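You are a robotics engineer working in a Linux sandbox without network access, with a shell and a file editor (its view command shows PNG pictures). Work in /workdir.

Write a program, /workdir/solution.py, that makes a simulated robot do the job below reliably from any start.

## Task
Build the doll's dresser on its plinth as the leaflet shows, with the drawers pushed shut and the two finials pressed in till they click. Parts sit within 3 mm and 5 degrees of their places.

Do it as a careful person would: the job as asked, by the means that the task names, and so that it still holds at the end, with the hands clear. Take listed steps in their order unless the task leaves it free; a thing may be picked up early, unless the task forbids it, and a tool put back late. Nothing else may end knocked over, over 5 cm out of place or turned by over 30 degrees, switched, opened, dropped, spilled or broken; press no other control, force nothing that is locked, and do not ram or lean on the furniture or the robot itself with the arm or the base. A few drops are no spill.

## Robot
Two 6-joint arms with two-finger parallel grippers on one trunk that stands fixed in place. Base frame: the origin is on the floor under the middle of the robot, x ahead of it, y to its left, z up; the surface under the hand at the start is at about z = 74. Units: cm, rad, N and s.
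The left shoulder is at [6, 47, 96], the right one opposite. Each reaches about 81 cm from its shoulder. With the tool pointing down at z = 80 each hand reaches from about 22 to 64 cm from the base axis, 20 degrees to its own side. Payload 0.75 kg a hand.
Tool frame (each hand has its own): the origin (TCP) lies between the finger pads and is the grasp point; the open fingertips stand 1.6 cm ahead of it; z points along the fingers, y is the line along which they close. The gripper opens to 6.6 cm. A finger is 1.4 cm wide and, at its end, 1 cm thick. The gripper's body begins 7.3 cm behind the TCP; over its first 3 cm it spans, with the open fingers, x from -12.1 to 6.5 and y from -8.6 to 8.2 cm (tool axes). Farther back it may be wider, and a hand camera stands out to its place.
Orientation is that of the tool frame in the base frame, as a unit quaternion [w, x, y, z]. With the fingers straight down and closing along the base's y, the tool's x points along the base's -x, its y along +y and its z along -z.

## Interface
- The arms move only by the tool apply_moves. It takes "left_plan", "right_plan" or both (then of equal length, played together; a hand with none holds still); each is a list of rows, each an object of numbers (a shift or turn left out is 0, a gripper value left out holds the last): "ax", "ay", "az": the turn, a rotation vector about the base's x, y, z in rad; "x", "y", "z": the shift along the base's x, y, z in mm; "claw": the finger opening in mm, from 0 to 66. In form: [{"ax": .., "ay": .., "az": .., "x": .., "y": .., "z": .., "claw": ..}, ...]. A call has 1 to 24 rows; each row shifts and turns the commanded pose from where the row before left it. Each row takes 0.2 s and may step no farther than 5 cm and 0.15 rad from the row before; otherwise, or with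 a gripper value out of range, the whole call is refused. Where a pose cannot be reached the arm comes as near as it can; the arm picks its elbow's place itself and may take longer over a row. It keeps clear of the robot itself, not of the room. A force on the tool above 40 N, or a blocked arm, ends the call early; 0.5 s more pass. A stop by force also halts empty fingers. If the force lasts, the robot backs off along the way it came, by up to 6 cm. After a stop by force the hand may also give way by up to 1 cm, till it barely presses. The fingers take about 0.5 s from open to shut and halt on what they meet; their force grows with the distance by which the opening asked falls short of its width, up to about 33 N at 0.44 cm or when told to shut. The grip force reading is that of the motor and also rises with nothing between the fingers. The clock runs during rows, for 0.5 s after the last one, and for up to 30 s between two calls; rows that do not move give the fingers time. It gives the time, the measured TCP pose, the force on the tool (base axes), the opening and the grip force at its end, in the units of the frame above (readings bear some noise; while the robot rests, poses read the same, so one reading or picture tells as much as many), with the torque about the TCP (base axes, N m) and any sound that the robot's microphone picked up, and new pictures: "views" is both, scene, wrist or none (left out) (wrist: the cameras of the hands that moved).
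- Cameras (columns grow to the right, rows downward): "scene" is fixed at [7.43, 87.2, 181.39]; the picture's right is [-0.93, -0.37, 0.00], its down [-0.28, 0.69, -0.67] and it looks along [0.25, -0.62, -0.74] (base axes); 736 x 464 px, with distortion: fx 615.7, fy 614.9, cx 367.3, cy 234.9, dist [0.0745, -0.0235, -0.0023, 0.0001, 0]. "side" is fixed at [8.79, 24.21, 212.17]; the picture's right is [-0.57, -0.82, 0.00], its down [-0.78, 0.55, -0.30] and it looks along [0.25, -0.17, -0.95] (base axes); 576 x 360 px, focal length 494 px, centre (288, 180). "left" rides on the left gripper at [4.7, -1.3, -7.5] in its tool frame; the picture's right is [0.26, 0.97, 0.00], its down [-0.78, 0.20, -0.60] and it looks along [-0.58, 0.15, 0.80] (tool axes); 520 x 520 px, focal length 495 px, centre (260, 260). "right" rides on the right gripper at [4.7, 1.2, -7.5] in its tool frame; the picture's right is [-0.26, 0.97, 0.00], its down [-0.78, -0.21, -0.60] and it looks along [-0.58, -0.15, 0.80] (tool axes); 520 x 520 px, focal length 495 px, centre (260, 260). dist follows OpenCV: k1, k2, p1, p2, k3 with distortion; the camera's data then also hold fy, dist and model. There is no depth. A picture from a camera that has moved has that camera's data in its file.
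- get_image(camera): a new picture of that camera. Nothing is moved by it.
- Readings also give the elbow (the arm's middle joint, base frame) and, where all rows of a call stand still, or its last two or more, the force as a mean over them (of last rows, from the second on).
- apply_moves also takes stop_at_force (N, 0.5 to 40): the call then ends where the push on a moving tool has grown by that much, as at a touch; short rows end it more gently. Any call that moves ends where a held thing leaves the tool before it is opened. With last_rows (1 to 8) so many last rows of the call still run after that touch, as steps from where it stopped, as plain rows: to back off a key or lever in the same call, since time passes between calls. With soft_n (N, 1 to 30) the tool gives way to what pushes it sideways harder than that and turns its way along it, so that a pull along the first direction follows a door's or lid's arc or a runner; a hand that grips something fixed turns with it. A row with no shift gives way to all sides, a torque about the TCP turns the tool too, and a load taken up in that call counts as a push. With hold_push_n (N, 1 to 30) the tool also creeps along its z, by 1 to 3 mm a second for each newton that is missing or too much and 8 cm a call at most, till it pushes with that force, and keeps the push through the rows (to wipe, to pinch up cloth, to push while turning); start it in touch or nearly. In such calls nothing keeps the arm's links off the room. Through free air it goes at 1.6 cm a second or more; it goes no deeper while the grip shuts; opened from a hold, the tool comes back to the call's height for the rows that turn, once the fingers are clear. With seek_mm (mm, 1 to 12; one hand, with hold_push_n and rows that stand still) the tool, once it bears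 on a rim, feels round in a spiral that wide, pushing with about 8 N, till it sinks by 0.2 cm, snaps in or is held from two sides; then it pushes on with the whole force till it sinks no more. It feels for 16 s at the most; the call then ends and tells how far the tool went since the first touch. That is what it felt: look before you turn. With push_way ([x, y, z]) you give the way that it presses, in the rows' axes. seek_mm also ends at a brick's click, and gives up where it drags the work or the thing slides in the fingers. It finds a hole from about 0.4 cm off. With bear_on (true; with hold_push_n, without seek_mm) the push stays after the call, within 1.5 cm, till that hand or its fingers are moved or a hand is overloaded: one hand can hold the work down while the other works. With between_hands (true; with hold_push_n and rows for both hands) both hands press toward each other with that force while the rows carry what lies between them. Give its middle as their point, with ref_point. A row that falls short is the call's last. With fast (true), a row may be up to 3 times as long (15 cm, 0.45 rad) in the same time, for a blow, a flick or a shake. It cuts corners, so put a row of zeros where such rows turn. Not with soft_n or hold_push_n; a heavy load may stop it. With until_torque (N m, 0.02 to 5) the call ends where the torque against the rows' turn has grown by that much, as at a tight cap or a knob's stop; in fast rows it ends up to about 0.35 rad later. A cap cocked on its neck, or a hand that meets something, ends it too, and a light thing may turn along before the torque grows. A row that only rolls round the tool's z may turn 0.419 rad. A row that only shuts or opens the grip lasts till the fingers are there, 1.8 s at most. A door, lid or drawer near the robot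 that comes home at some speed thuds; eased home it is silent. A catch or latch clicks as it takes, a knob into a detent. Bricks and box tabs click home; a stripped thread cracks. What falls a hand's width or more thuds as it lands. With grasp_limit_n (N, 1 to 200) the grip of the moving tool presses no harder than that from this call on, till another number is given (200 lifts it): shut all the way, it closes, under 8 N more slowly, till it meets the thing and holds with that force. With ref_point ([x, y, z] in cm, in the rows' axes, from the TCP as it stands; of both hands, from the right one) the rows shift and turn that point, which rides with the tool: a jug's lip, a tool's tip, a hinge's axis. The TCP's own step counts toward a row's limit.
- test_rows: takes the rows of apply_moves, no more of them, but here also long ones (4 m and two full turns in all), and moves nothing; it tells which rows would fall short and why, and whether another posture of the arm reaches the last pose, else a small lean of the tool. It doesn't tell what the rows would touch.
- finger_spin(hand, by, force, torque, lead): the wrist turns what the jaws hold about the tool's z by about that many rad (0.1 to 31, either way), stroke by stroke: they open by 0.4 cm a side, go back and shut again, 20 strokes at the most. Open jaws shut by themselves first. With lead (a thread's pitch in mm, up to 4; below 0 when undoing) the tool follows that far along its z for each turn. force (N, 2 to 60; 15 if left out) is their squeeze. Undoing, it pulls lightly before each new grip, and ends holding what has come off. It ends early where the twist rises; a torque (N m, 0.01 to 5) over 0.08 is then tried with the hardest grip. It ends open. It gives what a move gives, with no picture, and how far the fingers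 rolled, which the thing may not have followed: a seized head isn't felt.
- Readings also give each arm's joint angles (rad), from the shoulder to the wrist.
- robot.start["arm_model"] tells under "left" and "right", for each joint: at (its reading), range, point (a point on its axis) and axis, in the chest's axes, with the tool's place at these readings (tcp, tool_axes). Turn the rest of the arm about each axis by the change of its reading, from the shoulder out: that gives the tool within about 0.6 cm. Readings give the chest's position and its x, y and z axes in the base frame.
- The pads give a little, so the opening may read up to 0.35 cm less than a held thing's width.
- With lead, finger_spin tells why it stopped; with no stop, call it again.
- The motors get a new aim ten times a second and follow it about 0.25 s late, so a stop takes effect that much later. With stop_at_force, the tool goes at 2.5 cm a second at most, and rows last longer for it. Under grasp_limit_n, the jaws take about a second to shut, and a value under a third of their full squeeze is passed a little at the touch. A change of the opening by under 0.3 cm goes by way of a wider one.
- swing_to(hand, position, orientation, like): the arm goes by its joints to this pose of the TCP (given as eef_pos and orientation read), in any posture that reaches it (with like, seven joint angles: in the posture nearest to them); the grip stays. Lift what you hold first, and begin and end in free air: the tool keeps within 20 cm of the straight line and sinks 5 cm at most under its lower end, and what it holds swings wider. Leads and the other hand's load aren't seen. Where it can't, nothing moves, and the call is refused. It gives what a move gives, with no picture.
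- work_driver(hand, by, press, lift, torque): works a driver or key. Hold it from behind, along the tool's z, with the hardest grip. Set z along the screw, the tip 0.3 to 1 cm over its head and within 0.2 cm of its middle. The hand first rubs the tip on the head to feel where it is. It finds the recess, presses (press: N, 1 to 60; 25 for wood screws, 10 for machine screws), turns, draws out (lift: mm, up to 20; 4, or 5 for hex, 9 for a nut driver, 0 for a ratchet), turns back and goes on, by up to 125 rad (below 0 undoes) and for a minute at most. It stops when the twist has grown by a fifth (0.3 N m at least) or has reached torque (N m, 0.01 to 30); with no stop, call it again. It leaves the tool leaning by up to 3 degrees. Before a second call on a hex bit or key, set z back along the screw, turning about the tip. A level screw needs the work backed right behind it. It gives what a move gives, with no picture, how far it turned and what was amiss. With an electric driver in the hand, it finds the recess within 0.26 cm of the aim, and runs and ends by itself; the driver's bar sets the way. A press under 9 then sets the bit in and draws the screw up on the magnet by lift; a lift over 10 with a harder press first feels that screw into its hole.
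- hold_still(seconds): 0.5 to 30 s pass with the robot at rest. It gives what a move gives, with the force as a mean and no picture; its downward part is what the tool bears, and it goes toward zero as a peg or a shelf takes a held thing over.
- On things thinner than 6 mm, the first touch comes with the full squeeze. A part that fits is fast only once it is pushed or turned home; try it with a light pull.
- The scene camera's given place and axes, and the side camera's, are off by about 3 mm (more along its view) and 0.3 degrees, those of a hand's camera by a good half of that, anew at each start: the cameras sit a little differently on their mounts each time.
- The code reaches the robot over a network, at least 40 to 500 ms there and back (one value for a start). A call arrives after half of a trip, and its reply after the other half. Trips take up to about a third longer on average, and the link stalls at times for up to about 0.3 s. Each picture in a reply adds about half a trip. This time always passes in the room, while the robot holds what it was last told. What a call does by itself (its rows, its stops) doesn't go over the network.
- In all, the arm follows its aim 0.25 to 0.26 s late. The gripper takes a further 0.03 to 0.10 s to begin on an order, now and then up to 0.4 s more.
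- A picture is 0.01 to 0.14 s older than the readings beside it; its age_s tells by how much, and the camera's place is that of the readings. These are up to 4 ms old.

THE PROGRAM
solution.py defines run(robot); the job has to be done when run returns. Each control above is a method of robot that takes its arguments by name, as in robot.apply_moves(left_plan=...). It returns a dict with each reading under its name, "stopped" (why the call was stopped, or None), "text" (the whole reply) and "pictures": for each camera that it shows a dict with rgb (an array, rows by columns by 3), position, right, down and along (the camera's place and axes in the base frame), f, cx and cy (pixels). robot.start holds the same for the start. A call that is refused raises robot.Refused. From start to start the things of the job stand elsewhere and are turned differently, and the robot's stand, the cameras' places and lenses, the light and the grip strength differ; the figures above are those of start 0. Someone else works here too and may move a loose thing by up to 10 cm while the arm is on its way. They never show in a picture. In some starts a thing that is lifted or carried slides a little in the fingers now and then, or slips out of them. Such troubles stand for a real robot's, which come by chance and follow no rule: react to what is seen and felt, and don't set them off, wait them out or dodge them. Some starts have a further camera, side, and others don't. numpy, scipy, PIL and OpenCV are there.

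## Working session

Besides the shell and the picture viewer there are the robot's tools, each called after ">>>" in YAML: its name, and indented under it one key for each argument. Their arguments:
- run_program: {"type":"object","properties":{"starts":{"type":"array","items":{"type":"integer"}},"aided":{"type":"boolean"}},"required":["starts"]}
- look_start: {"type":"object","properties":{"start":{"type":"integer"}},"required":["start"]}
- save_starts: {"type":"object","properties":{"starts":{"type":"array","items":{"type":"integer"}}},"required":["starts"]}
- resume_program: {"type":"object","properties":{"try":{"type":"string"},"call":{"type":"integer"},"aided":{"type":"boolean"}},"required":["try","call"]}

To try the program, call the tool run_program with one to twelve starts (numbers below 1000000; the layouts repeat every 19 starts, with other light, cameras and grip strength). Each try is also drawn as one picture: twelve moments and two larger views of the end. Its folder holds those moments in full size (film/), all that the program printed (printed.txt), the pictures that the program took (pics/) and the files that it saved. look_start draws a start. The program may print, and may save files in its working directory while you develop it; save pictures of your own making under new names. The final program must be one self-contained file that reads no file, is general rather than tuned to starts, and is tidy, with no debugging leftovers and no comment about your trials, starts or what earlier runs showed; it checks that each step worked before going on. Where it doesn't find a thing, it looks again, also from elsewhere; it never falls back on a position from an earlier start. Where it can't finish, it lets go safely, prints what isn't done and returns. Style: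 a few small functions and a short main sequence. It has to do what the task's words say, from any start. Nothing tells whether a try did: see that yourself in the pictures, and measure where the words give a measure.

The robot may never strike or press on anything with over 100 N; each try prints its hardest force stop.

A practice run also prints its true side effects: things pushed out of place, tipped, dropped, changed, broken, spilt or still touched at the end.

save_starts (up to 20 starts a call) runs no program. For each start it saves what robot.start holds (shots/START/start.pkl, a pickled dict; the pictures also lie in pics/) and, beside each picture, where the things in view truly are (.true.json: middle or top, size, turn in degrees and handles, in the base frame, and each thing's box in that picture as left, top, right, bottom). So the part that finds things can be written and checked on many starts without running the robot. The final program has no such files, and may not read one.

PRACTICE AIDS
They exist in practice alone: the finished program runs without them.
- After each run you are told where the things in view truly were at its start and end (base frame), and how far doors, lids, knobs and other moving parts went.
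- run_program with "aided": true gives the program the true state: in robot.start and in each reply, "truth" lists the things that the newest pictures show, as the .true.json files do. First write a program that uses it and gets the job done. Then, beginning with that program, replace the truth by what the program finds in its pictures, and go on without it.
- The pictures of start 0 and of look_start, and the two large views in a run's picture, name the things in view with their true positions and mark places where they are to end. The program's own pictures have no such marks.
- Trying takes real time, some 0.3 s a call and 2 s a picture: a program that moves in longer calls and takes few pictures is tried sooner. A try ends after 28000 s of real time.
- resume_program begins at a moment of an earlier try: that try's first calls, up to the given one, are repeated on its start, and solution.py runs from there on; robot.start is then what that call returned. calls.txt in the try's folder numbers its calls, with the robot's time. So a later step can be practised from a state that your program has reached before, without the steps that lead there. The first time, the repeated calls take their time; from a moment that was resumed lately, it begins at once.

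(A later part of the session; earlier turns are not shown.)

```bash
cd /workdir && cat src/e_vision.py src/f_cell.py
```

```text
# ---------------------------------------------------------------- seeing

Drawing = collections.namedtuple("Drawing", "near face colours normals patches owners hidden")
Edges = collections.namedtuple("Edges", "owner point normal tints contrast clarity width")
HUE_FIRST = np.eye(3) - .6 / 3


def camera_pose(picture):
    axes = Rotation.from_matrix(np.array([picture[k] for k in ("right", "down", "along")]).T)
    return pose(picture["position"], axes.as_matrix())


class View:
    """A picture without distortion, and the camera (a Thing) that took it."""

    def __init__(self, picture, camera):
        self.rgb, self.camera, self.f = picture["rgb"], camera, picture["f"]
        self.centre = np.array([picture["cx"], picture["cy"]]) - .5
        if "dist" in picture:
            lens = [np.array([(self.f, 0, self.centre[0]), (0, fy, self.centre[1]), (0, 0, 1)])
                    for fy in (picture["fy"], self.f)]
            self.rgb = cv2.undistort(self.rgb, lens[0], np.array(picture["dist"]), None, lens[1])
        self.size = np.array(self.rgb.shape[1::-1])

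    def halved(self):
        rgb = cv2.resize(self.rgb, None, fx=.5, fy=.5, interpolation=cv2.INTER_AREA)
        return View(dict(rgb=rgb, f=self.f / 2, **dict(zip(("cx", "cy"), (self.centre + .5) / 2))), self.camera)

    def pixels(self, local):
        return local[..., :2] / local[..., 2:] * self.f + self.centre

    def project(self, points):
        return self.pixels(place(inv(self.camera.where), points))

    def on_plane(self, pixel, height):
        """Where the ray through a pixel meets a level plane."""
        C = self.camera.where
        ray = C[:3, :3] @ np.append((pixel - self.centre) / self.f, 1)
        return C[:3, 3] + ray * (height - C[2, 3]) / ray[2]


def before_lens(corners, nearest=1.5):
    if corners[:, 2].min() > nearest:
        return corners
    kept = []
    for a, b in zip(corners, np.roll(corners, -1, 0)):
        kept += [a] if a[2] > nearest else []
        kept += [a + (b - a) * (nearest - a[2]) / (b[2] - a[2])] if (a[2] > nearest) != (b[2] > nearest) else []
    return np.reshape(kept, (-1, 3))


def draw(view, things):
    """Which face each pixel should show (0: none), its inverse depth, and where the robot is in the way."""
    near, face = np.zeros(view.size[::-1], np.float32), np.zeros(view.size[::-1], np.int32)
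    u, v = [((np.arange(n) - c) / view.f).astype(np.float32) for n, c in zip(view.size, view.centre)]
    colours, facing, patches, owners = [np.full((1, 3), np.nan)], [np.zeros((1, 3))], [[0]], [-1]
    for index, thing in enumerate(things):
        shape, M = thing.shape, inv(view.camera.where) @ thing.where
        normals, first = shape.normals @ M[:3, :3].T, len(owners)
        offsets = (normals * place(M, shape.anchors)).sum(1)
        colours.append(shape.colours * (.6 + .4 * shape.normals @ thing.where[2, :3]).clip(.35)[:, None])
        facing.append(normals)
        patches.append(first + shape.patches)
        owners += [index] * len(normals)
        corners = place(M, shape.starts)
        if (corners[:, :2] > corners[:, 2:] * (u[-1], v[-1])).all(0).any() or \
                (corners[:, :2] < corners[:, 2:] * (u[0], v[0])).all(0).any():
            continue
        for i in np.flatnonzero(offsets < -1e-6):
            rings = [view.pixels(r) for r in (before_lens(place(M, r)) for r in shape.rings[i]) if len(r) > 2]
            if not rings:
                continue
            (x0, y0), (x1, y1) = np.clip([rings[0].min(0), rings[0].max(0) + 2], 0, view.size).astype(int)
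            if x1 > x0 and y1 > y0:
                outline = [np.round((r - (x0, y0)) * 16).astype(np.int32) for r in rings]
                inside = cv2.fillPoly(np.zeros((y1 - y0, x1 - x0), np.uint8), outline, 1, shift=4)
                a, b, c = (normals[i] / offsets[i]).astype(np.float32)
                plane = a * u[x0:x1] + (b * v[y0:y1, None] + c)
                front = (inside > 0) & (plane > near[y0:y1, x0:x1])
                near[y0:y1, x0:x1][front], face[y0:y1, x0:x1][front] = plane[front], first + i
    owners = np.array(owners)
    robot = np.array([is_robot(thing) for thing in things] + [False])[owners][face]
    hidden = cv2.dilate(robot.astype(np.uint8), np.ones((11, 11))) > 0
    return Drawing(near, face, np.vstack(colours), np.vstack(facing), np.concatenate(patches), owners, hidden)


def is_robot(thing):
    return thing.holder is not None and thing.doubt is None


def tint(rgb):
    """Colour without brightness, as two numbers."""
    r, g, b = np.moveaxis(np.log(np.float32(rgb) + 12), -1, 0)
    return np.stack([r - g, (r + g) / 2 - b], -1)


def edge_samples(view, shape, M):
    """Points along the edges of a shape that stands at M before the camera, about 5 pixels apart,
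    with the number of the edge that each lies on."""
    ends = [view.pixels(np.maximum(place(M, end), (-np.inf, -np.inf, 5))) for end in (shape.starts, shape.ends)]
    counts = np.clip(norm(ends[1] - ends[0], axis=1) / 5 + .6, 0, 150).astype(int)
    edge = np.repeat(np.arange(len(counts)), counts)
    share = (np.arange(len(edge)) - np.repeat(np.cumsum(counts) - counts, counts) + .5) / counts[edge]
    return shape.starts[edge] + share[:, None] * (shape.ends - shape.starts)[edge], edge


def visible_edges(view, things):
    """Points on the things' edges that the view should show, with the colours on their two sides.
    Inside corners are left out, as shadows blur them."""
    drawing, found = draw(view, things), []
    patch = drawing.patches[drawing.face]
    for index, thing in enumerate(things):
        if is_robot(thing) or thing.name == "table":
            continue
        shape, M = thing.shape, inv(view.camera.where) @ thing.where
        points, edge = edge_samples(view, shape, M)
        local = place(M, points)
        at = view.pixels(np.maximum(local, (-np.inf, -np.inf, 1)))
        keep = (local[:, 2] > 2) & (at > 5).all(1) & (at < view.size - 6).all(1)
        points, edge, local, at = points[keep], edge[keep], local[keep], at[keep]
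        along = unit(shape.ends - shape.starts)[edge] @ M[:3, :3].T
        normal = unit(view.pixels(local + .01 * along) - at)[:, ::-1] * (-1, 1)
        far_in, inner, outer, far_out = [tuple(np.round(at + d * normal).astype(int).T[::-1])
                                         for d in (-2.5, -1.5, 1.5, 2.7)]
        own, beyond = shape.face_of[edge] + np.argmax(drawing.owners == index), drawing.face[outer]
        keep = (patch[inner] == drawing.patches[own]) & (patch[inner] == patch[far_in]) & ~drawing.hidden[inner]
        keep &= (patch[outer] != patch[inner]) & (patch[outer] == patch[far_out])
        keep &= ((drawing.normals[own] * local).sum(1) < 0) & (drawing.near[outer] * (local[:, 2] - .25) < 1)
        parallel = (drawing.normals[own] * drawing.normals[beyond]).sum(1) > .8
        keep &= ~parallel | (drawing.near[outer] * (local[:, 2] + .4) < 1) \
            | (norm(unit(drawing.colours[own]) - unit(drawing.colours[beyond]), axis=1) > .03)
        rays = np.c_[(np.transpose(far_out[::-1]) - view.centre) / view.f, np.ones(len(own))]
        proud = ((rays - drawing.near[far_out][:, None] * local) * drawing.normals[own]).sum(1)
        keep &= proud < 1e-5 + .1 * parallel * drawing.near[far_out]
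        found.append([a[keep] for a in (np.full(len(edge), index), points, at, normal, np.c_[drawing.face[far_in], beyond])])
    owner, points, at, normals, faces = map(np.concatenate, zip(*found))
    across = at[:, None, None] + np.multiply.outer((-1, 1), np.arange(3, 20))[..., None] * normals[:, None, None]
    across = np.clip(np.round(across).astype(int), 0, view.size - 1)
    widths = 3 + np.cumprod(patch[across[..., 1], across[..., 0]] == drawing.patches[faces, None], 2).sum(2).min(1)
    rays = unit(np.c_[(at - view.centre) / view.f, np.ones(len(at))])
    glancing = (drawing.normals[faces] * rays[:, None]).sum(2, keepdims=True) > -.15
    sides = np.where(glancing, np.nan, drawing.colours[faces])
    cast = (tint(view.rgb[::4, ::4]) - tint(drawing.colours)[drawing.face[::4, ::4]])[~drawing.hidden[::4, ::4]]
    tints = tint(sides) + np.nanmedian(np.vstack([cast, (0, 0)]), axis=0).clip(-.15, .15)
    contrast = np.nan_to_num(np.log((sides[:, 1] + 12) / (sides[:, 0] + 12))) @ HUE_FIRST
    hued = norm(tints[:, 0] - tints[:, 1], axis=1) > .2
    clarity = np.where(hued, 1, np.clip(2 * norm(contrast, axis=1), .12, .6))
    return Edges(owner, points, normals, tints, contrast, clarity, np.where(hued, np.inf, widths))


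def edge_points(things, edges):
    poses = np.array([thing.where for thing in things])[edges.owner]
    return (poses[:, :3, :3] @ edges.point[..., None])[..., 0] + poses[:, :3, 3]


def match(view, things, edges, radius):
    """For each edge point the best fitting edge of the picture within radius pixels, and its strength."""
    if not len(edges.owner):
        return np.zeros((0, 2)), np.zeros(0)
    at, steps = view.project(edge_points(things, edges)), np.arange(-radius - 2.5, radius + 2.51, .5)
    grid = np.float32(at[:, None] + steps[:, None] * edges.normal[:, None])
    smooth = cv2.GaussianBlur(np.float32(view.rgb), (0, 0), max(.7, radius / 10))
    colours = cv2.remap(smooth, grid, None, cv2.INTER_LINEAR, borderMode=cv2.BORDER_REPLICATE)
    change = (colours[:, 2:] - colours[:, :-2])[:, 3:-3]
    likeness = (unit(change / (colours[:, 4:-4] + 12) @ HUE_FIRST) * unit(edges.contrast)[:, None]).sum(2)
    clarity = edges.clarity[:, None]
    strength = norm(change, axis=2) * (clarity * np.maximum(likeness, 0) ** 2 + .3 * (1 - clarity))
    tints = tint(colours)
    leeway = .07 + .2 * np.square(edges.tints).sum(2)
    off_colour = sum(np.nan_to_num(np.square(side - edges.tints[:, [k]]).sum(2) / leeway[:, [k]])
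                     for k, side in enumerate((tints[:, :-10], tints[:, 10:])))
    before, here, after, offsets = strength[:, :-2], strength[:, 1:-1], strength[:, 2:], steps[5:-5]
    trust = np.maximum(np.exp(-off_colour), .1) * np.clip((here - 2) / 20, 0, 1.5)
    merit = ((here >= before) & (here > after)) * trust * np.exp(-(offsets / radius) ** 2)
    best = np.arange(len(at)), merit.argmax(1)
    between = .25 * (before - after)[best] / np.minimum((before + after - 2 * here)[best], -1e-6)
    offset = offsets[best[1]] + np.clip(between, -.5, .5)
    return at + offset[:, None] * edges.normal, (merit[best] > 0) * (edges.width >= radius) * np.minimum(trust[best], 1)


def misses_and_slopes(view, things, edges, targets, free):
    """How far in pixels each edge point lies off its match, and how that changes with each free number."""
    points, C = edge_points(things, edges), view.camera.where
    local = place(inv(C), points)
    miss = ((targets - view.pixels(local)) * edges.normal).sum(1)
    slope = np.c_[edges.normal, -(edges.normal * local[:, :2]).sum(1) / local[:, 2]] * view.f / local[:, 2:] @ C[:3, :3].T
    columns = []
    for body in free:
        carries = np.array([body in (thing, thing.holder) for thing in things], float)[edges.owner]
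        carries -= body in (view.camera, view.camera.holder)
        columns.append(carries[:, None] * np.c_[slope, np.cross(points - body.where[:3, 3], slope)] @ body.twists())
    return miss, np.hstack(columns)


def fit(views, things, free, rounds=((14, 9), (6, 4), (3,))):
    """Moves the free arms, cameras and things, within their doubts, till their edges lie on the pictures'.
    Gives the doubts that remain."""
    prior, cuts = block_diag(*[inv(body.doubt) for body in free]), np.cumsum([len(body.doubt) for body in free])
    for radii in rounds:
        outlines = [visible_edges(view, things) for view in views]
        for radius in radii:
            matches = [match(view, things, edges, radius) for view, edges in zip(views, outlines)]
            for _ in range(3):
                weight, pull = prior.copy(), -prior @ np.concatenate([body.from_home() for body in free])
                tally = np.zeros((2, len(things)))
                for view, edges, (targets, strength) in zip(views, outlines, matches):
                    miss, slopes = misses_and_slopes(view, things, edges, targets, free)
                    weighted = slopes.T * (strength / (1 + (miss / (radius / 5)) ** 2) / max(2, radius / 3) ** 2)
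                    weight, pull = weight + weighted @ slopes, pull + weighted @ miss
                    hits = (abs(miss) < 1.3) & (strength > .05)
                    tally += [np.bincount(edges.owner, edges.clarity * counted, len(things)) for counted in (1, hits)]
                for body, step in zip(free, np.split(np.linalg.solve(weight, pull), cuts)):
                    body.nudge(step)
    for thing, counts in zip(things, tally.T):
        thing.edges_in_view, thing.edges_found = counts
    doubts = inv(weight)
    return [doubts[end - len(body.doubt):end, end - len(body.doubt):end] for body, end in zip(free, cuts)]


def rough_aim(view, things, body):
    """The step of body, which carries the camera, that best lays a blurred drawing on the picture."""
    def detail(rgb):
        small = np.log(cv2.resize(rgb.astype(np.float32), None, fx=.5, fy=.5, interpolation=cv2.INTER_AREA) + 20)
        return cv2.GaussianBlur(small, (0, 0), .8) - cv2.GaussianBlur(small, (0, 0), 4)

    half, C = view.halved(), view.camera.where
    drawing = draw(half, things)
    riding = np.array([thing.holder is body for thing in things] + [False])[drawing.owners][drawing.face]
    usable = cv2.erode(np.uint8(~(drawing.hidden | riding))[::2, ::2], np.ones((5, 5)))[..., None]
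    expected = detail(np.nan_to_num(drawing.colours, nan=150)[drawing.face]) * usable
    actual = cv2.copyMakeBorder(detail(half.rgb) * usable, *[20] * 4, cv2.BORDER_CONSTANT)
    twists, ahead = body.twists(), C[:3, 3] + 30 * C[:3, 2] - body.where[:3, 3]
    slide = C[:3, :2].T @ (twists[:3] + np.cross(twists[3:].T, ahead).T) * -view.f / 4 / 30
    slopes = np.vstack([slide, np.degrees(C[:3, 2] @ twists[3:])])
    doubt = slopes @ body.doubt @ slopes.T + np.eye(3) * .3
    rolls = np.linspace(-2.4, 2.4, 9) * np.sqrt(doubt[2, 2])
    changes = np.array([(x, y, roll) for roll in rolls for y in range(-20, 21) for x in range(-20, 21)])
    rolled = [cv2.warpAffine(expected, cv2.getRotationMatrix2D(tuple(half.centre / 2), roll, 1), expected.shape[1::-1])
              for roll in rolls]
    merit = np.ravel([cv2.matchTemplate(actual, drawn, cv2.TM_CCORR) for drawn in rolled])
    merit *= np.exp(-(changes @ inv(doubt) * changes).sum(1) / 80)
    return body.doubt @ slopes.T @ inv(doubt) @ changes[merit.argmax()]


# ---------------------------------------------------------------- finding things

RESTS = [turn(X, a) for a in (0, 180, 90, -90)] + [turn(Y, a) for a in (90, -90)]


def resting_poses(shape, yaw_step):
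    """The ways in which a part can lie on the mat, at the origin."""
    for rest in RESTS:
        corners = place(rest, shape.starts)
        height = -corners[:, 2].min()
        foot = np.ptp(corners[corners[:, 2] < .05 - height], axis=0)
        if foot[:2].max() > height and (foot[:2].min() > height or np.ptp(corners[:, 2]) < 1.5):
            yield from (shift(z=height) @ turn(Z, yaw) @ rest for yaw in range(0, 360, yaw_step))


def on_mat(point, margin=0):
    return (abs(point[..., :2] - (-6, 0)) < np.add((15, 34), margin)).all()


class Misfit:
    """Where a view shows other colours than the known things should give, and what would explain that."""

    def __init__(self, view, things):
        self.view = view.halved()
        self.drawing = draw(self.view, things)
        self.actual, expected = tint(self.view.rgb), tint(self.drawing.colours)[self.drawing.face]
        self.usable = (self.drawing.face > 0) & ~self.drawing.hidden
        for name in ("mat", "table"):
            ground = self.usable & np.isin(self.drawing.owners[self.drawing.face], [i for i, t in enumerate(things) if t.name == name])
            if ground.sum() > 2000:
                expected[ground] += np.median((self.actual - expected)[ground], axis=0).clip(-.25, .25)
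        self.error = np.where(self.usable, np.minimum(np.square(self.actual - expected).sum(2), .25), 0)

    def spots(self):
        """The middles of the patches on or near the mat that are not explained, the largest first."""
        patches = cv2.morphologyEx(np.uint8(self.error > .06), cv2.MORPH_OPEN, np.ones((4, 4)))
        _, _, stats, middles = cv2.connectedComponentsWithStats(patches)
        return [middles[i] for i in np.argsort(-stats[1:, 4]) + 1
                if stats[i, 4] > 40 and on_mat(self.view.on_plane(middles[i], 0), (2, 12))]

    def best_near(self, name, T, reach):
        """How much a part explains at best when slid from T by up to reach pixels, and its pose then."""
        drawing = draw(self.view, [Thing(name, T)])
        shown = np.uint8((drawing.face > 0) & ((drawing.near > .9 * self.drawing.near) | self.drawing.hidden))
        x, y, width, height = cv2.boundingRect(shown)
        if not width:
            return 0, T
        tints, gain = np.round(tint(drawing.colours)[drawing.face[y:y + height, x:x + width]] * 3), 0
        shown, window = shown[y:y + height, x:x + width] > 0, np.s_[y:y + height + 2 * reach, x:x + width + 2 * reach]
        for kind in np.unique(tints[shown], axis=0):
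            mask = shown & (tints == kind).all(2)
            colour = tint(drawing.colours)[drawing.face[y:y + height, x:x + width][mask]].mean(0)
            after = np.minimum(np.square(self.actual - colour).sum(2) * .5, .25) * self.usable
            gain = gain + cv2.matchTemplate(np.pad(np.float32(self.error - after), reach)[window], np.float32(mask), cv2.TM_CCORR)
        pixel = self.view.project(T[:3, 3]) + np.array(np.unravel_index(gain.argmax(), gain.shape))[::-1] - reach
        return gain.max(), pose(self.view.on_plane(pixel, T[2, 3]), T[:3, :3])


def find_kit(picture):
    """The kit's frame in the robot's, from the green mat and what is fixed on it, or None."""
    given, height = camera_pose(picture), 76.5
    view = View(picture, Thing("camera", given))
    grid = np.moveaxis(np.mgrid[0:110:.5, -80:80:.5, height:height + 1][..., 0], 0, -1)
    from_above = cv2.remap(view.rgb, np.float32(view.project(grid)), None, cv2.INTER_LINEAR)
    redness, yellowness = np.moveaxis(tint(from_above), -1, 0)
    green = np.float32((redness < -.12) & (yellowness > -.12) & (from_above[..., 1] > 35))
    outline, options = np.moveaxis(np.mgrid[-42:42:.5, -42:42:.5, 0:1][..., 0], 0, -1), []
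    for yaw in range(-45, 46):
        beyond = (abs(place(shift(6) @ turn(Z, -yaw), outline.reshape(-1, 3))[:, :2]) - (15, 34)).max(1)
        fits = cv2.matchTemplate(green, np.float32((beyond < 0) - 1. * ((beyond > 0) & (beyond < 3))).reshape(168, 168), cv2.TM_CCORR)
        options.append((fits.max(), yaw, *np.unravel_index(fits.argmax(), fits.shape)))
    _, yaw, row, column = max(options)
    view.camera.expect(inv(shift(*grid[row + 84, column + 84]) @ turn(Z, yaw)) @ given, spread(2, 2, 2, .01, .01, .03))
    things = [Thing(name, np.eye(4)) for name in ("mat", "table")] + [Thing(name, shift(*at)) for name, *at in HOLDERS]
    fit([view], things, [view.camera], ((8, 6), (4, 3), (3,)))
    kit = given @ inv(view.camera.pose)
    if sum(thing.edges_found - .4 * thing.edges_in_view for thing in things) > 0:
        return pose(kit[:3, 3], rotation(Z, np.arctan2(kit[1, 0], kit[0, 0])))


class Cell:
    """The arms and all that is known to be around them."""

    def __init__(self, robot, kit):
        self.robot, self.setbacks, self.views = robot, 0, []
        self.arms = [Arm(robot, name, kit) for name in ("left", "right")]
        self.fixtures = [Thing(name, np.eye(4)) for name in ("mat", "table")]
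        self.keep_off = [Thing("platform", inv(kit)), Thing("leaflet", shift(11, 0, -1.8) @ turn(Y, 30))]
        self.parts = [Thing(name, shift(*at), IN_HOLDER) for name, *at in HOLDERS]
        self.parts[0].goal, self.parts[0].doubt = self.parts[0].pose, IN_PLACE

    @property
    def lost(self):
        return sorted(KIT - collections.Counter(part.name for part in self.parts))

    @property
    def held(self):
        return [part for part in self.parts if part.holder]

    @property
    def open_steps(self):
        return [step for step in STEPS if not self.built(step)]

    def built(self, step):
        return next((part for part in self.parts if np.array_equal(part.goal, step.goal)), None)

    def other(self, arm):
        return self.arms[arm is self.arms[0]]

    def load(self, arm):
        return next((part for part in self.parts if part.holder is arm), None)

    def scenery(self, but=None):
        return self.fixtures + [part for part in self.parts if part is not but] + [p for arm in self.arms for p in arm.parts()]

    def obstacles(self, but=None):
        return self.fixtures + self.keep_off + [part for part in self.parts if part is not but and not part.holder]

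    def photo(self, arm):
        reply = self.robot.get_image(camera=arm.name)
        for each in self.arms:
            each.read(reply)
        return View(reply["pictures"][arm.name], arm.camera)

    def look(self, *arms):
        """Corrects the arms and the parts by new pictures of these arms' cameras."""
        self.study([self.photo(arm) for arm in arms])

    def study(self, views):
        self.views = views
        for view in views:
            self.align(view)
        for arm, doubt in zip(self.arms, fit(views, self.scenery(), self.arms + self.parts)):
            arm.home, arm.doubt = arm.error, doubt + .02 * DRIFT
        for view in views:
            self.tell_colours(view)

    def align(self, view):
        """Lays the drawing on a picture by the arm that took it, from several beginnings if it fits poorly."""
        arm, things, options = view.camera.holder, self.scenery(), []
        steps = [rough_aim(view, things, arm), np.zeros(9), *dice.multivariate_normal(np.zeros(9), 1.5 * arm.doubt, 10)]
        for error in arm.error + np.array(steps):
            arm.nudge(error - arm.error)
            fit([view], things, [arm], ((14, 8), (4, 3)))
            found, in_view = np.sum([(t.edges_found, t.edges_in_view) for t in things if t.holder is not arm], 0)
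            options.append((2.5 * found - in_view - 2 * arm.from_home() @ inv(arm.doubt) @ arm.from_home(), arm.error))
            if found > .65 * in_view:
                break
        arm.nudge(max(options, key=lambda option: option[0])[1] - arm.error)

    def tell_colours(self, view):
        """Names each loose drawer by the colour that its front has shown so far."""
        things, (redness, yellowness) = self.scenery(), np.moveaxis(tint(view.rgb), -1, 0)
        drawing, votes = draw(view, things), np.int8(redness > .55) - (yellowness < -.3)
        for index, part in enumerate(things):
            if part.name in DRAWERS and part.goal is None and part.seen:
                front = np.flatnonzero(drawing.owners == index)[:6]
                part.redness += votes[np.isin(drawing.face, front) & ~drawing.hidden].sum()
                part.name = DRAWERS[int(part.redness < 0)] if abs(part.redness) > 20 else part.name

    def calibrate(self, view):
        """Finds how a hand's camera sits on its mount, by the fingertips in its picture."""
        camera, fingers, options = view.camera, view.camera.holder.parts(), []
        fingers[0].doubt = fingers[1].doubt = IN_PLACE
        for x, y in itertools.product((0, -.25, .25), repeat=2):
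            camera.pose = camera.home @ shift(x, y)
            doubt, = fit([view], fingers, [camera], ((14, 9), (6, 4), (3,)))
            options.append((fingers[0].merit + fingers[1].merit, camera.pose, doubt))
        _, camera.pose, camera.doubt = max(options, key=lambda option: option[0])

    def fitting(self, views, candidates, but=None):
        """Those candidates whose edges can be laid on the pictures', the best first."""
        for part in candidates:
            fit(views, self.scenery(but) + [part], [part], ((10, 6), (4, 3)))
        return sorted([part for part in candidates if part.clearly_seen], key=lambda part: -part.merit)

    def resting_at(self, view, spot, height):
        """Where a point lies that is seen at a spot and is so high above the dresser, the mat or the table."""
        for part in sorted([part for part in self.parts if part.goal is not None], key=lambda part: -part.goal[2, 3]):
            at = view.on_plane(spot, part.goal[2, 3] + part.shape.high[2] + height)
            if part.shape.high[2] < 1 and (abs(at - part.goal[:3, 3]) < part.shape.high)[:2].all():
                return at
        at = view.on_plane(spot, height)
        return at if on_mat(at) else view.on_plane(spot, height - 1.8)

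    def identify(self, view, misfit, spot):
        """The lost part that explains a spot of the picture, in its holder, in the dresser or lying anyhow."""
        berths = [(name, shift(*at)) for name, *at in HOLDERS] + [(step.name, step.goal) for step in STEPS]
        for upright in (True, False):
            options = [(*misfit.best_near(name, T, 1), name) for name, T in berths if name in self.lost]
            for name in self.lost:
                for T in [T for T in resting_poses(SHAPES[name], 20) if (T[2, 2] > .9) == upright]:
                    T = pose(self.resting_at(misfit.view, spot, T[2, 3]), T[:3, :3])
                    options.append((*misfit.best_near(name, T, 20), name))
            options.sort(key=lambda option: -option[0])
            candidates = [Thing(name, T, ON_MAT) for gain, T, name in options[:5] if gain > 5]
            found = [(misfit.best_near(part.name, part.pose, 1)[0], part) for part in self.fitting([view], candidates)
                     if not any(part.overlaps(known) for known in self.parts)]
            gain, part = max(found, key=lambda pair: pair[0], default=(0, None))
            if gain > 5:
                return part

    def search(self, view):
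        """Looks in one picture for the lost parts."""
        tried = []
        while self.lost and len(tried) < 6:
            misfit = Misfit(view, self.scenery())
            spots = [spot for spot in misfit.spots() if all(norm(spot - old) > 12 for old in tried)]
            if not spots:
                return
            tried.append(spots[0])
            part = self.identify(view, misfit, spots[0])
            if part:
                part.home = part.pose
                self.parts.append(part)
                self.tell_colours(view)

    def seek(self, parts):
        """Takes parts for lost, and looks for them in the last pictures."""
        self.parts = [part for part in self.parts if part not in parts]
        for view in self.views if parts else ():
            self.search(view)
```

```bash
cd /workdir && cat src/g_room.py src/h_plan.py
```

```text
# ---------------------------------------------------------------- keeping clear

BODY_BALLS = np.array([*[(-.4, y, -8.6, 2.9) for y in (-6, -3, 0, 3, 6)], (-9, 0, -11.3, 4), (-5, 0, -11.5, 2.6),
                       (-1, 0, -12, 3.8), (0, 0, -16, 3.8), (0, 0, -20, 4)])
FINGER_BALLS = np.array([(0, .45, 1, .85), (0, .45, -.3, .9), (.1, 1.3, -2.2, 1.9), (-.4, 1.6, -5.3, 2.8)])
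FINGER_POINTS = np.vstack([skin((-.65, .65, 0, .9, -.5, 1.6), .55), skin((-1.15, 1.35, .25, 2.3, -2.7, -1.1), .7),
                           skin((-2.7, 1.6, .25, 2.9, -4.3, -3.4), .9)])


def on_both_fingers(rows, opening):
    """Points or balls of one finger, for both fingers at each opening."""
    half = np.asarray(opening, float)[..., None, None] / 2 * np.eye(rows.shape[1])[1]
    return np.concatenate([rows + half, (rows + half) * (1, -1, 1, 1)[:rows.shape[1]]], -2)


def hand_balls(arm, T, opening, fingers=FINGER_BALLS):
    """The middles and radii of balls that cover the hand at each tool pose."""
    body = np.vstack([BODY_BALLS, (5.3, 1.4 * arm.sign, -8.2, 1.5)])
    balls = np.concatenate([np.broadcast_to(body, (len(T), *body.shape)),
                            on_both_fingers(fingers, np.broadcast_to(opening, len(T)))], 1)
    return place(T, balls[..., :3]), balls[0, :, 3]


def link_balls(places):
    shoulder, elbow, wrist = places[:, 1], places[:, 2], places[:, 4]
    balls = [shoulder + k * (elbow - shoulder) for k in (.35, .55, .8, 1)] + [elbow + k * (wrist - elbow) for k in np.arange(1, 7) / 7]
    return np.stack(balls, 1), np.array([6] * 4 + [4.5] * 6)


def arm_balls(arm, q, opening, load=None, **fingers):
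    _, places, T = arm.chain(np.reshape(q, (-1, 6)))
    pieces = [hand_balls(arm, T, opening, **fingers), link_balls(places)]
    if load:
        points = skin(np.ravel([load.shape.low, load.shape.high], "F"), 2.5)
        pieces.append((place(T @ load.pose, points), np.zeros(len(points))))
    return np.concatenate([middles for middles, _ in pieces], 1), np.concatenate([radii for _, radii in pieces])


def ball_gaps(first, second):
    """The gap between each set of balls of the first and each of the second."""
    (a, a_radii), (b, b_radii) = first, second
    flat_a, flat_b = np.float32(a.reshape(-1, 3)), np.float32(b.reshape(-1, 3))
    squares = np.square(flat_a).sum(1)[:, None] + np.square(flat_b).sum(1) - 2 * flat_a @ flat_b.T
    distances = np.sqrt(np.maximum(squares, 0)).reshape(*a.shape[:2], *b.shape[:2])
    return ((distances - np.float32(b_radii)).min(3) - a_radii[:, None]).min(1)


def room(points, radii, things, far=3):
    """For each set of balls, the gap to the nearest of the things' boxes."""
    radii, flat = np.broadcast_to(radii, points.shape[:2]).ravel(), np.float32(points.reshape(-1, 3))
    gaps, axes = np.full(len(flat), float(far)), flat.T.copy()
    for thing in things:
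        corners, near = place(thing.where, thing.shape.starts), np.arange(len(flat))
        for axis in (2, 1, 0):
            near = near[abs(axes[axis, near] - (corners[:, axis].max() + corners[:, axis].min()) / 2)
                        < np.ptp(corners[:, axis]) / 2 + far + radii[near]]
        local = place(inv(thing.where), flat[near]).T.copy()
        for box in thing.shape.boxes if len(near) else ():
            out = abs(local - box.mean(1)[:, None]) - np.diff(box) / 2
            distance = np.sqrt(np.square(np.maximum(out, 0)).sum(0)) + np.minimum(out.max(0), 0)
            gaps[near] = np.minimum(gaps[near], distance - radii[near])
    return gaps.reshape(points.shape[:2]).min(1)


FINE_FINGERS = np.vstack([np.c_[FINGER_POINTS, np.zeros(len(FINGER_POINTS))], FINGER_BALLS[-1:]])


def room_for_arm(arm, q, opening, things):
    """The gap between the arm and the things, or the arm's own links, at each posture."""
    if not len(q):
        return np.zeros(0)
    points, radii = arm_balls(arm, q, opening, fingers=FINE_FINGERS)
    hand, links = points[:, :len(BODY_BALLS) + 1], points[:, -10:-3]
    own = norm(hand[:, :, None] - links[:, None], axis=3) - radii[:hand.shape[1], None] - radii[-10:-3]
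    return np.minimum(room(points, radii, things), own.min((1, 2)) + 1)


def strain(q):
    """What a posture costs for being near the joints' limits."""
    margin = np.minimum(q - JOINT_RANGE[0], JOINT_RANGE[1] - q)
    return np.where(margin > 0, 8 * np.square(np.maximum(.35 - margin, 0)), np.inf).sum(-1)


def tightness(gap, least, enough):
    return np.where(gap < least, np.inf, 2 * np.square(np.maximum(1 - gap / enough, 0)))


def way_through(cell, arm, goal, opening):
    """Joint waypoints from where the arm is to goal that keep clear of everything, or None."""
    load, other, opening = cell.load(arm), cell.other(arm), min(arm.opening, OPEN if opening is None else opening)
    things = cell.obstacles() + [part for part in cell.parts if part.holder is other]
    in_the_way = arm_balls(other, other.angles, other.opening)

    def gaps(q):
        found = np.minimum(room_for_arm(arm, q, opening, things), ball_gaps(arm_balls(arm, q, opening, load), in_the_way)[:, 0] - 1.4)
        return np.minimum(found, room(place(arm.tool(q) @ load.pose, load.shape.points), 0, things)) if load else found

    if not ball_gaps(arm_balls(arm, goal, opening, load), in_the_way).item() > .7:
        return None
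    ends = np.array([arm.angles, goal])
    end_gaps, end_places = np.minimum(gaps(ends), 2), arm.tool(ends)[:, :3, 3]

    def clear(q):
        from_ends = norm(arm.tool(q)[:, None, :3, 3] - end_places, axis=2)
        return gaps(q) > np.minimum((end_gaps - .25 + .2 * from_ends).min(1), 2)

    def sweep(a, b):
        return abs(a - b) @ (55, 55, 40, 15, 20, 8)

    lifts = [shift(-back, 0, up) for back in (0, 4, 10) for up in (0, 3, 7, 13, 20)][1:]
    near = [arm.solve(np.array([lift @ T for lift in lifts] + [T @ shift(z=-k) for k in (3, 7)])) for T in arm.tool(ends)]
    raised = [np.r_[q[0], lean, bend, q[3:]] for q in ends for lean in (.3, -.1, -.5) for bend in (1.2, 1.6)]
    anywhere = ends[0] + dice.random((80, 1)) * (ends[1] - ends[0]) + dice.normal((0, -.25, .1, 0, 0, 0), .25, (80, 6))
    nodes = np.vstack(near + [raised, anywhere])
    nodes = nodes[np.isfinite(strain(nodes))]
    nodes = np.vstack([ends, nodes[clear(nodes)]])
    lengths, failures, checked = sweep(nodes[:, None], nodes) + 6, np.zeros(len(nodes)), set()
    for _ in range(150):
        before = dijkstra(lengths + (lengths > 0) * failures ** 2, indices=1, return_predecessors=True)[1]
        if before[0] < 0:
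            break
        route = [0]
        while route[-1] != 1:
            route.append(before[route[-1]])
        for a, b in set(zip(route, route[1:])) - checked:
            if not clear(np.linspace(nodes[a], nodes[b], int(lengths[a, b] / 1.3))).all():
                lengths[a, b] = lengths[b, a] = 0
                failures[[a, b]] += 1
                break
            checked.add((a, b))
        else:
            return nodes[route]


def travel(cell, arm, goal, opening=None):
    """Takes an arm through free air to the joint angles goal."""
    waypoints = way_through(cell, arm, goal, opening)
    if waypoints is None:
        raise Mishap(f"no free way for the {arm.name} arm")
    pace, path = (2.2, .09) if cell.load(arm) else (3.5, .12), []
    for a, b in zip(waypoints, waypoints[1:]):
        poses = arm.tool(np.linspace(a, b, 9))
        length = sum(abs(step_to(A, B)) for A, B in zip(poses, poses[1:]))
        count = int(1.4 * max(norm(length[:3]) / pace[0], norm(length[3:]) / pace[1], abs(b - a).max() / .2)) + 2
        path += [a + share * (b - a) for share in eased(count)] + [b]
    arm.follow(path, opening=opening)


RESTING = np.array([.3, -.35, 1.9, 0, 1.5, .3])


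def go_to_work(cell, arm, poses, opening=None):
    """Takes an arm to the first of the poses in which it will work; an idle other arm makes room first."""
    other, postures = cell.other(arm), arm.solve(np.array(poses))
    if not np.isfinite(postures).all():
        raise Mishap(f"that is out of the {arm.name} arm's reach")
    gap = ball_gaps(arm_balls(arm, postures, OPEN, cell.load(arm)), arm_balls(other, other.angles, OPEN)).min()
    if not cell.load(other) and (gap < 4.5 or way_through(cell, arm, postures[0], opening) is None):
        travel(cell, other, RESTING)
    travel(cell, arm, postures[0], opening)


def viewpoint(cell, arm, target, from_side, distances, beside=None):
    """Joint angles from which the arm's camera sees target past the balls beside, preferably from from_side."""
    choices = np.array(list(itertools.product(range(0, 360, 15), range(10, 90, 12), range(0, 360, 45), distances)))
    bearing, rise, roll, distance = choices.T
    cameras = shift(*target) @ turn(Z, bearing) @ turn(Y, 90 + rise) @ turn(Z, roll) @ pose(-distance[:, None] * Z)
    q = arm.solve(cameras @ inv(arm.camera.pose))
    cost = strain(q) + distance / 8 + 2 * norm(cameras[:, :3, 2] + unit(from_side), axis=1) + .3 * abs(np.nan_to_num(q) - arm.angles).sum(1)
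    best = np.argsort(cost)[:400]
    best = best[np.isfinite(cost[best])]
    cost = cost[best] + tightness(room_for_arm(arm, q[best], OPEN, cell.obstacles()), 2, 3)
    if beside and len(best):
        cost += tightness(ball_gaps(arm_balls(arm, q[best], OPEN), beside).min(1), 3.8, 8)
        marks = target + 2.5 * np.vstack([0 * Z, np.eye(3), -np.eye(3), 2 * Y, -2 * Y])
        rays = marks[:, None] + np.linspace(.05, .9, 12)[:, None] * (cameras[best, None, None, :3, 3] - marks[:, None])
        blocked = ball_gaps((rays.reshape(-1, 12, 3), np.zeros(12)), (beside[0][:1], beside[1])) < 0
        cost += 4 * blocked.reshape(len(best), -1).mean(1)
    if not np.isfinite(cost).any():
        raise Mishap(f"no view for the {arm.name} camera")
    return q[best[cost.argmin()]]


# ---------------------------------------------------------------- choosing grips

def pinch(axis, width, xs, ys, zs, cost=0):
    """Places at which a part may be pinched along an axis, its width there, and what such a grip costs."""
    return [(axis, width, spot, cost) for spot in itertools.product(xs, ys, zs)]


def both(*values):
    return sorted({sign * value for value in values for sign in (1, -1)})


PINCHES = {
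    "cupboard side": pinch(Y, .6, (-1.2, 0, 1.2), [0], both(1.2, 2.3)) + pinch(X, 4.5, [0], [0], both(1.5), 2),
    "rack side": pinch(Y, .6, both(0, .3), [0], (-2.5, .15, 2.7)) + pinch(X, 2.4, [0], [0], (-2.5, .15, 2.8), 2),
    "drawer shelf": pinch(X, 4.5, [0], both(1.5, 1.8, 2.1, 4.4, 4.8), [0]) + pinch(X, 4.5, [0], both(3.1), [.45], 1.5),
    "worktop": pinch(X, 5.8, [0], both(0, 1.5, 4.7, 6), [0]) + pinch(X, 5.8, [0], both(0, 3, 4.5), [.3], .5),
    "cornice": pinch(X, 3.7, [0], both(0, 1.5, 4.7, 6), [0]) + pinch(X, 3.7, [0], both(0, 1.5, 3, 4.5, 6), [.3], .5),
    "plate shelf": pinch(X, 2.4, [0], both(0, 1.5, 4.8), [0]) + pinch(Z, .6, [-.9], both(0, 1.5, 3), [0], .3)
    + pinch(Z, .6, [-.5], both(0, 1.5, 3), [0]),
    "back panel": pinch(X, .5, [0], both(0, 3.8), both(6.8)) + pinch(X, .5, [0], both(3.8), both(3)),
    **dict.fromkeys(DRAWERS, pinch(Y, 5.5, (-1.2, -.7, .6), [0], (-.3, .5)) + pinch(X, 4.5, [.65], both(1.9), (-.3, .5), .5)),
    "finial": pinch(Y, 1.4, [0], [0], [.05]) + pinch(Y, 1.4, [0], [0], [.3], 1) + pinch(Y, 1.4, [0], [0], [.55], 2),
}
PAD = np.array([0, 0, 1.])
BACK_OFF, PUT_DOWN_COST, HANDOVER_COST = 3.5, 3, 3

Grips = collections.namedtuple("Grips", "tool width cost")
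Berth = collections.namedtuple("Berth", "pose way length")
Leg = collections.namedtuple("Leg", "arm tool width")
Plan = collections.namedtuple("Plan", "cost part leg then")


def clear_of(width):
    return np.minimum(width + 1, OPEN)


def spins(name):
    """The turns about its own axis that leave a part looking the same."""
    return turn(Z, np.arange(0, 360, 20 if name == "finial" else 360))


def skew(name, tool):
    """The turn that would lay the fingers flat on a part, for poses of the tool in the part's frame."""
    return np.cross(tool[..., :3, 1], np.round(tool[..., :3, 1])) * (name != "finial")


@functools.cache
def grips_for(name, askew):
    """The tool's poses in the part's frame at which the fingers can pinch it, squarely or also askew."""
    found, leans = [], [(np.eye(3), 0)]
    if askew and name == "back panel":
        leans += [(rotation(axis, angle), 3) for axis in (Y, Z) for angle in (-.13, .13)]
    elif askew:
        leans += [(rotation(Z, angle), 2 + 10 * abs(angle)) for angle in (-.3, -.2, -.1, .1, .2, .3)]
    for axis, width, spot, cost in PINCHES[name]:
        for side, angle, (lean, more) in itertools.product((1, -1), np.radians(range(0, 360, 6)), leans):
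            along = rotation(axis, angle) @ np.roll(axis, 1)
            T = pose(spot, lean @ np.c_[np.cross(side * axis, along), side * axis, along]) @ shift(*-PAD)
            found.append((T, width, cost + more + .06 * norm(spot)))
    tool, width, cost = map(np.array, zip(*found))
    in_tool = place(inv(tool), SHAPES[name].points)
    depth = np.where(abs(in_tool[..., 0]) < 2, -in_tool[..., 2], 0).max(1).clip(0)
    return Grips(tool[depth < 4.5], width[depth < 4.5], (cost + .1 * depth)[depth < 4.5])


def grips_and_start(cell, part, berth, askew):
    """The grips on a part, and what each costs each arm to begin with; a held part has its present grip alone."""
    grips, turns = grips_for(part.name, askew), spins(part.name)
    if part.holder:
        grips = Grips(*[np.concatenate([column, [now]]) for column, now in zip(grips, (inv(part.pose), part.width, 0))])
    present = np.tile(np.arange(len(grips.tool)) == len(grips.tool) - 1, len(turns))
    grips = Grips((turns[:, None] @ grips.tool).reshape(-1, 4, 4), *np.tile(grips[1:], len(turns)))
    if part.holder:
        return grips, {arm: np.where(present & (arm is part.holder), 0, np.inf) for arm in cell.arms}
    return grips, {arm: berth_costs(arm, part.name, berth, grips, cell.obstacles(but=part)) for arm in cell.arms}


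def however_spun(part, costs):
    count = len(spins(part.name))
    return {arm: np.tile(cost.reshape(count, -1).min(0), count) for arm, cost in costs.items()}


def berth_costs(arm, name, berth, grips, things=None, among=True, opening=OPEN):
    """What each grip costs for taking a part from a berth or bringing it there; without things, by reach alone."""
    cost, tried = np.full(len(grips.tool), np.inf), np.flatnonzero(np.broadcast_to(among, len(grips.tool)))
    tried = tried[np.isfinite(strain(arm.solve(berth.pose @ grips.tool[tried])))]
    at, width = berth.pose @ grips.tool[tried], grips.width[tried]
    visits = [(at @ shift(z=-BACK_OFF), np.maximum(opening, clear_of(width))), (at @ shift(z=-1.5), clear_of(width)), (at, clear_of(width))]
    visits += [(shift(*-berth.way * berth.length * share) @ at, width) for share in (.3, .6, 1)]
    q = arm.solve(np.array([T for T, _ in visits]))
    looking_up = np.maximum((at @ arm.camera.pose)[:, 2, 2] + .4, 0)
    cost[tried] = strain(q).max(0) + looking_up + np.where(np.ptp(np.nan_to_num(q), axis=0).max(1) < 1.5, 0, np.inf)
    for k in (2, 0, 5, 1, 3, 4) if things else ():
        left = np.isfinite(cost[tried])
        gaps = room_for_arm(arm, q[k, left], visits[k][1][left], things + [Thing(name, berth.pose)] * (k < 3))
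        cost[tried[left]] += tightness(gaps, -.2, .6) / 2 + 2 * (gaps < .03)
    return cost


def free_berths(cell, part, liking):
    """Places on the mat where the part could be laid down, at the three spots with most room and liking."""
    spots = np.array([(x, y, 1) for x in range(-17, 6) for y in range(-31, 32)], float)
    things, berths = cell.obstacles(but=part), []
    holders = SHAPES["mat"].boxes[1:]
    space = norm(np.maximum(abs(spots[:, None] - holders.mean(2)) - np.ptp(holders, axis=2) / 2, 0), axis=2).min(1)
    merit = np.minimum(space, room(spots[:, None], 0, things[2:], 7)) + liking(spots)
    for _ in range(3):
        spot = spots[merit.argmax()]
        merit[norm(spots - spot, axis=1) < 6] = -np.inf
        for T in resting_poses(part.shape, 30):
            T = shift(*spot[:2]) @ T
            points = place(T, part.shape.points)
            if on_mat(points, -.5) and room(np.maximum(points, (-np.inf, -np.inf, .6))[None], 0, things)[0] > .5:
                berths.append(Berth(T, -Z, 2.5))
    return berths


def handover_costs(giver, taker, grips, given, taken):
    """What it costs for the two hands to hold the part at once, for each pair of grips."""
    balls = [hand_balls(arm, grips.tool[which], clear_of(grips.width[which])) for arm, which in ((giver, given), (taker, taken))]
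    facing = grips.tool[given, :3, 2] @ grips.tool[taken, :3, 2].T
    return HANDOVER_COST + tightness(ball_gaps(*balls), 1.2, 3.5) + np.where(facing < .5, abs(facing + .2), np.inf)


def one_more_leg(cell, part, grips, to_go, so_far, berths):
    """The cost to the goal of each arm and grip, if the part is regripped once more, and how that is done."""
    costs = {arm: np.full(len(grips.tool), np.inf) for arm in cell.arms}
    how = {arm: np.full(len(grips.tool), None) for arm in cell.arms}

    def offer(arm, cost, ways):
        for index in np.flatnonzero(cost + grips.cost < costs[arm]):
            costs[arm][index], how[arm][index] = cost[index] + grips.cost[index], ways(index)

    for giver in cell.arms:
        taker, given = cell.other(giver), np.flatnonzero(np.isfinite(so_far[giver]))
        taken = np.argsort(to_go[taker])[:min(400, np.isfinite(to_go[taker]).sum())]
        if len(given) and len(taken) and part.name != "finial":
            pairs = np.full((len(grips.tool), len(taken)), np.inf)
            for some in np.array_split(given, len(given) // 100 + 1):
                pairs[some] = handover_costs(giver, taker, grips, some, taken) + to_go[taker][taken]
            best = taken[pairs.argmin(1)]
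            offer(giver, pairs.min(1), lambda index: Leg(taker, grips.tool[best[index]], grips.width[best[index]]))

    def by_way_of(berth, things):
        downward = (berth.pose @ grips.tool)[:, 2, 2] < -.3
        onward = min((berth_costs(arm, part.name, berth, grips, things, downward & np.isfinite(to_go[arm])) + to_go[arm]).min()
                     for arm in cell.arms)
        return {arm: PUT_DOWN_COST + onward + berth_costs(
            arm, part.name, berth, grips, things, downward & np.isfinite(so_far[arm] + onward)) for arm in cell.arms}

    hopes = [min((cost + so_far[arm]).min() for arm, cost in by_way_of(berth, None).items()) for berth in berths]
    for k in np.argsort(hopes)[:min(12, np.isfinite(hopes).sum())]:
        for arm, cost in by_way_of(berths[k], cell.obstacles(but=part)).items():
            offer(arm, cost, lambda index: berths[k])
    return costs, how


def way_up(part):
    return Berth(part.where, -Z, max(2.2, 3.5 - place(part.where, part.shape.starts)[:, 2].min()))


def way_out(part, step):
    """The berth in which a part lies: it comes out of the dresser as it went in, and else upward."""
    offset = part.where[:3, 3] - step.goal[:3, 3]
    if norm(np.cross(offset, step.way)) < .8 and -offset @ step.way < step.gates[0]:
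        return Berth(part.where, step.way, step.gates[0] + 1 + offset @ step.way)
    return way_up(part)


def plan(cell, part, step, askew=False):
    """The cheapest way of a part to its goal: the grip to begin with, and what to do with it:
    a Leg to hand it over to, a Berth to lay it in, or None to fit it in."""
    grips, so_far = grips_and_start(cell, part, way_out(part, step), askew)
    grips = grips._replace(cost=grips.cost + cell.setbacks * dice.random(len(grips.cost)))
    goal = Berth(shift(*-step.way * step.short) @ step.goal, step.way, step.gates[0] + 1.2 - step.short)
    off_line = norm(np.cross(place(grips.tool, PAD[None])[:, 0], step.way), axis=1)
    on_edges = (norm(skew(part.name, grips.tool), axis=1) > .06) & (grips.width > 2)
    unsteady = grips.cost + .2 * off_line + 8 * on_edges
    to_go = {arm: unsteady + berth_costs(arm, part.name, goal, grips, cell.obstacles(but=part), opening=0)
             + 2 * strain(arm.solve(shift(*-goal.way * goal.length) @ goal.pose @ grips.tool)) for arm in cell.arms}
    how, options = {arm: np.full(len(grips.tool), None) for arm in cell.arms}, []
    for legs in (1, 2, 3):
        for arm, cost in (to_go if part.holder else however_spun(part, to_go)).items():
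            k = (so_far[arm] + cost).argmin()
            options.append(Plan(so_far[arm][k] + cost[k], part, Leg(arm, grips.tool[k], grips.width[k]), how[arm][k]))
        best = min(options, key=lambda option: option.cost)
        if best.cost < 3.5 * legs + 1 or legs == 3:
            return best
        if legs == 1:
            later = however_spun(part, to_go)
            berths = free_berths(cell, part, lambda at: -.15 * np.max([norm(at - arm.base[:3, 3], axis=1) for arm in cell.arms], 0))
        else:
            anyhow = {arm: np.zeros(len(grips.tool)) for arm in cell.arms}
            later = however_spun(part, one_more_leg(cell, part, grips, later, anyhow, berths)[0])
        to_go, how = one_more_leg(cell, part, grips, later, so_far, berths)


def plan_aside(cell, part):
    """The cheapest way to be rid of a part: laid down, upright if it can be, away from here and from the
    dresser's front, or else let go as it hangs from the fingers, just over the mat."""
    grips, so_far = grips_and_start(cell, part, way_up(part), False)
    berths = free_berths(cell, part, lambda at: np.minimum(abs(at[:, 1]), norm(at - part.where[:3, 3], axis=1)).clip(0, 16) / 2)
    choices = [(4 * (berth.pose[2, 2] < .9), berth) for berth in berths]
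    for berth in berths[::3] if part.holder else ():
        axes = (turn(Z, dice.uniform(0, 360)) @ turn(Y, 180) @ part.pose)[:3, :3]
        choices.append((20, berth._replace(pose=pose((*berth.pose[:2, 3], .6 - (part.shape.starts @ axes[2]).min()), axes))))
    options = [Plan(np.inf, part, None, None)]
    for (more, berth), arm in itertools.product(choices, cell.arms):
        cost = more + so_far[arm] + grips.cost + berth_costs(
            arm, part.name, berth, grips, cell.obstacles(but=part), np.isfinite(so_far[arm]))
        options.append(Plan(cost.min(), part, Leg(arm, grips.tool[cost.argmin()], grips.width[cost.argmin()]), berth))
    return min(options, key=lambda option: option.cost)


def in_the_way(cell, parts, step):
    """A loose thing on the mat without which one of these parts could be brought to its goal."""
    known = cell.parts
    lying = [thing for thing in known if thing.doubt is ON_MAT and thing not in parts]
    for thing in sorted(lying, key=lambda thing: norm(thing.where[:2, 3] - (-8, 0))):
        cell.parts = [part for part in known if part is not thing]
        cost = min(plan(cell, part, step).cost for part in parts)
        cell.parts = known
        if np.isfinite(cost):
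            return thing
```

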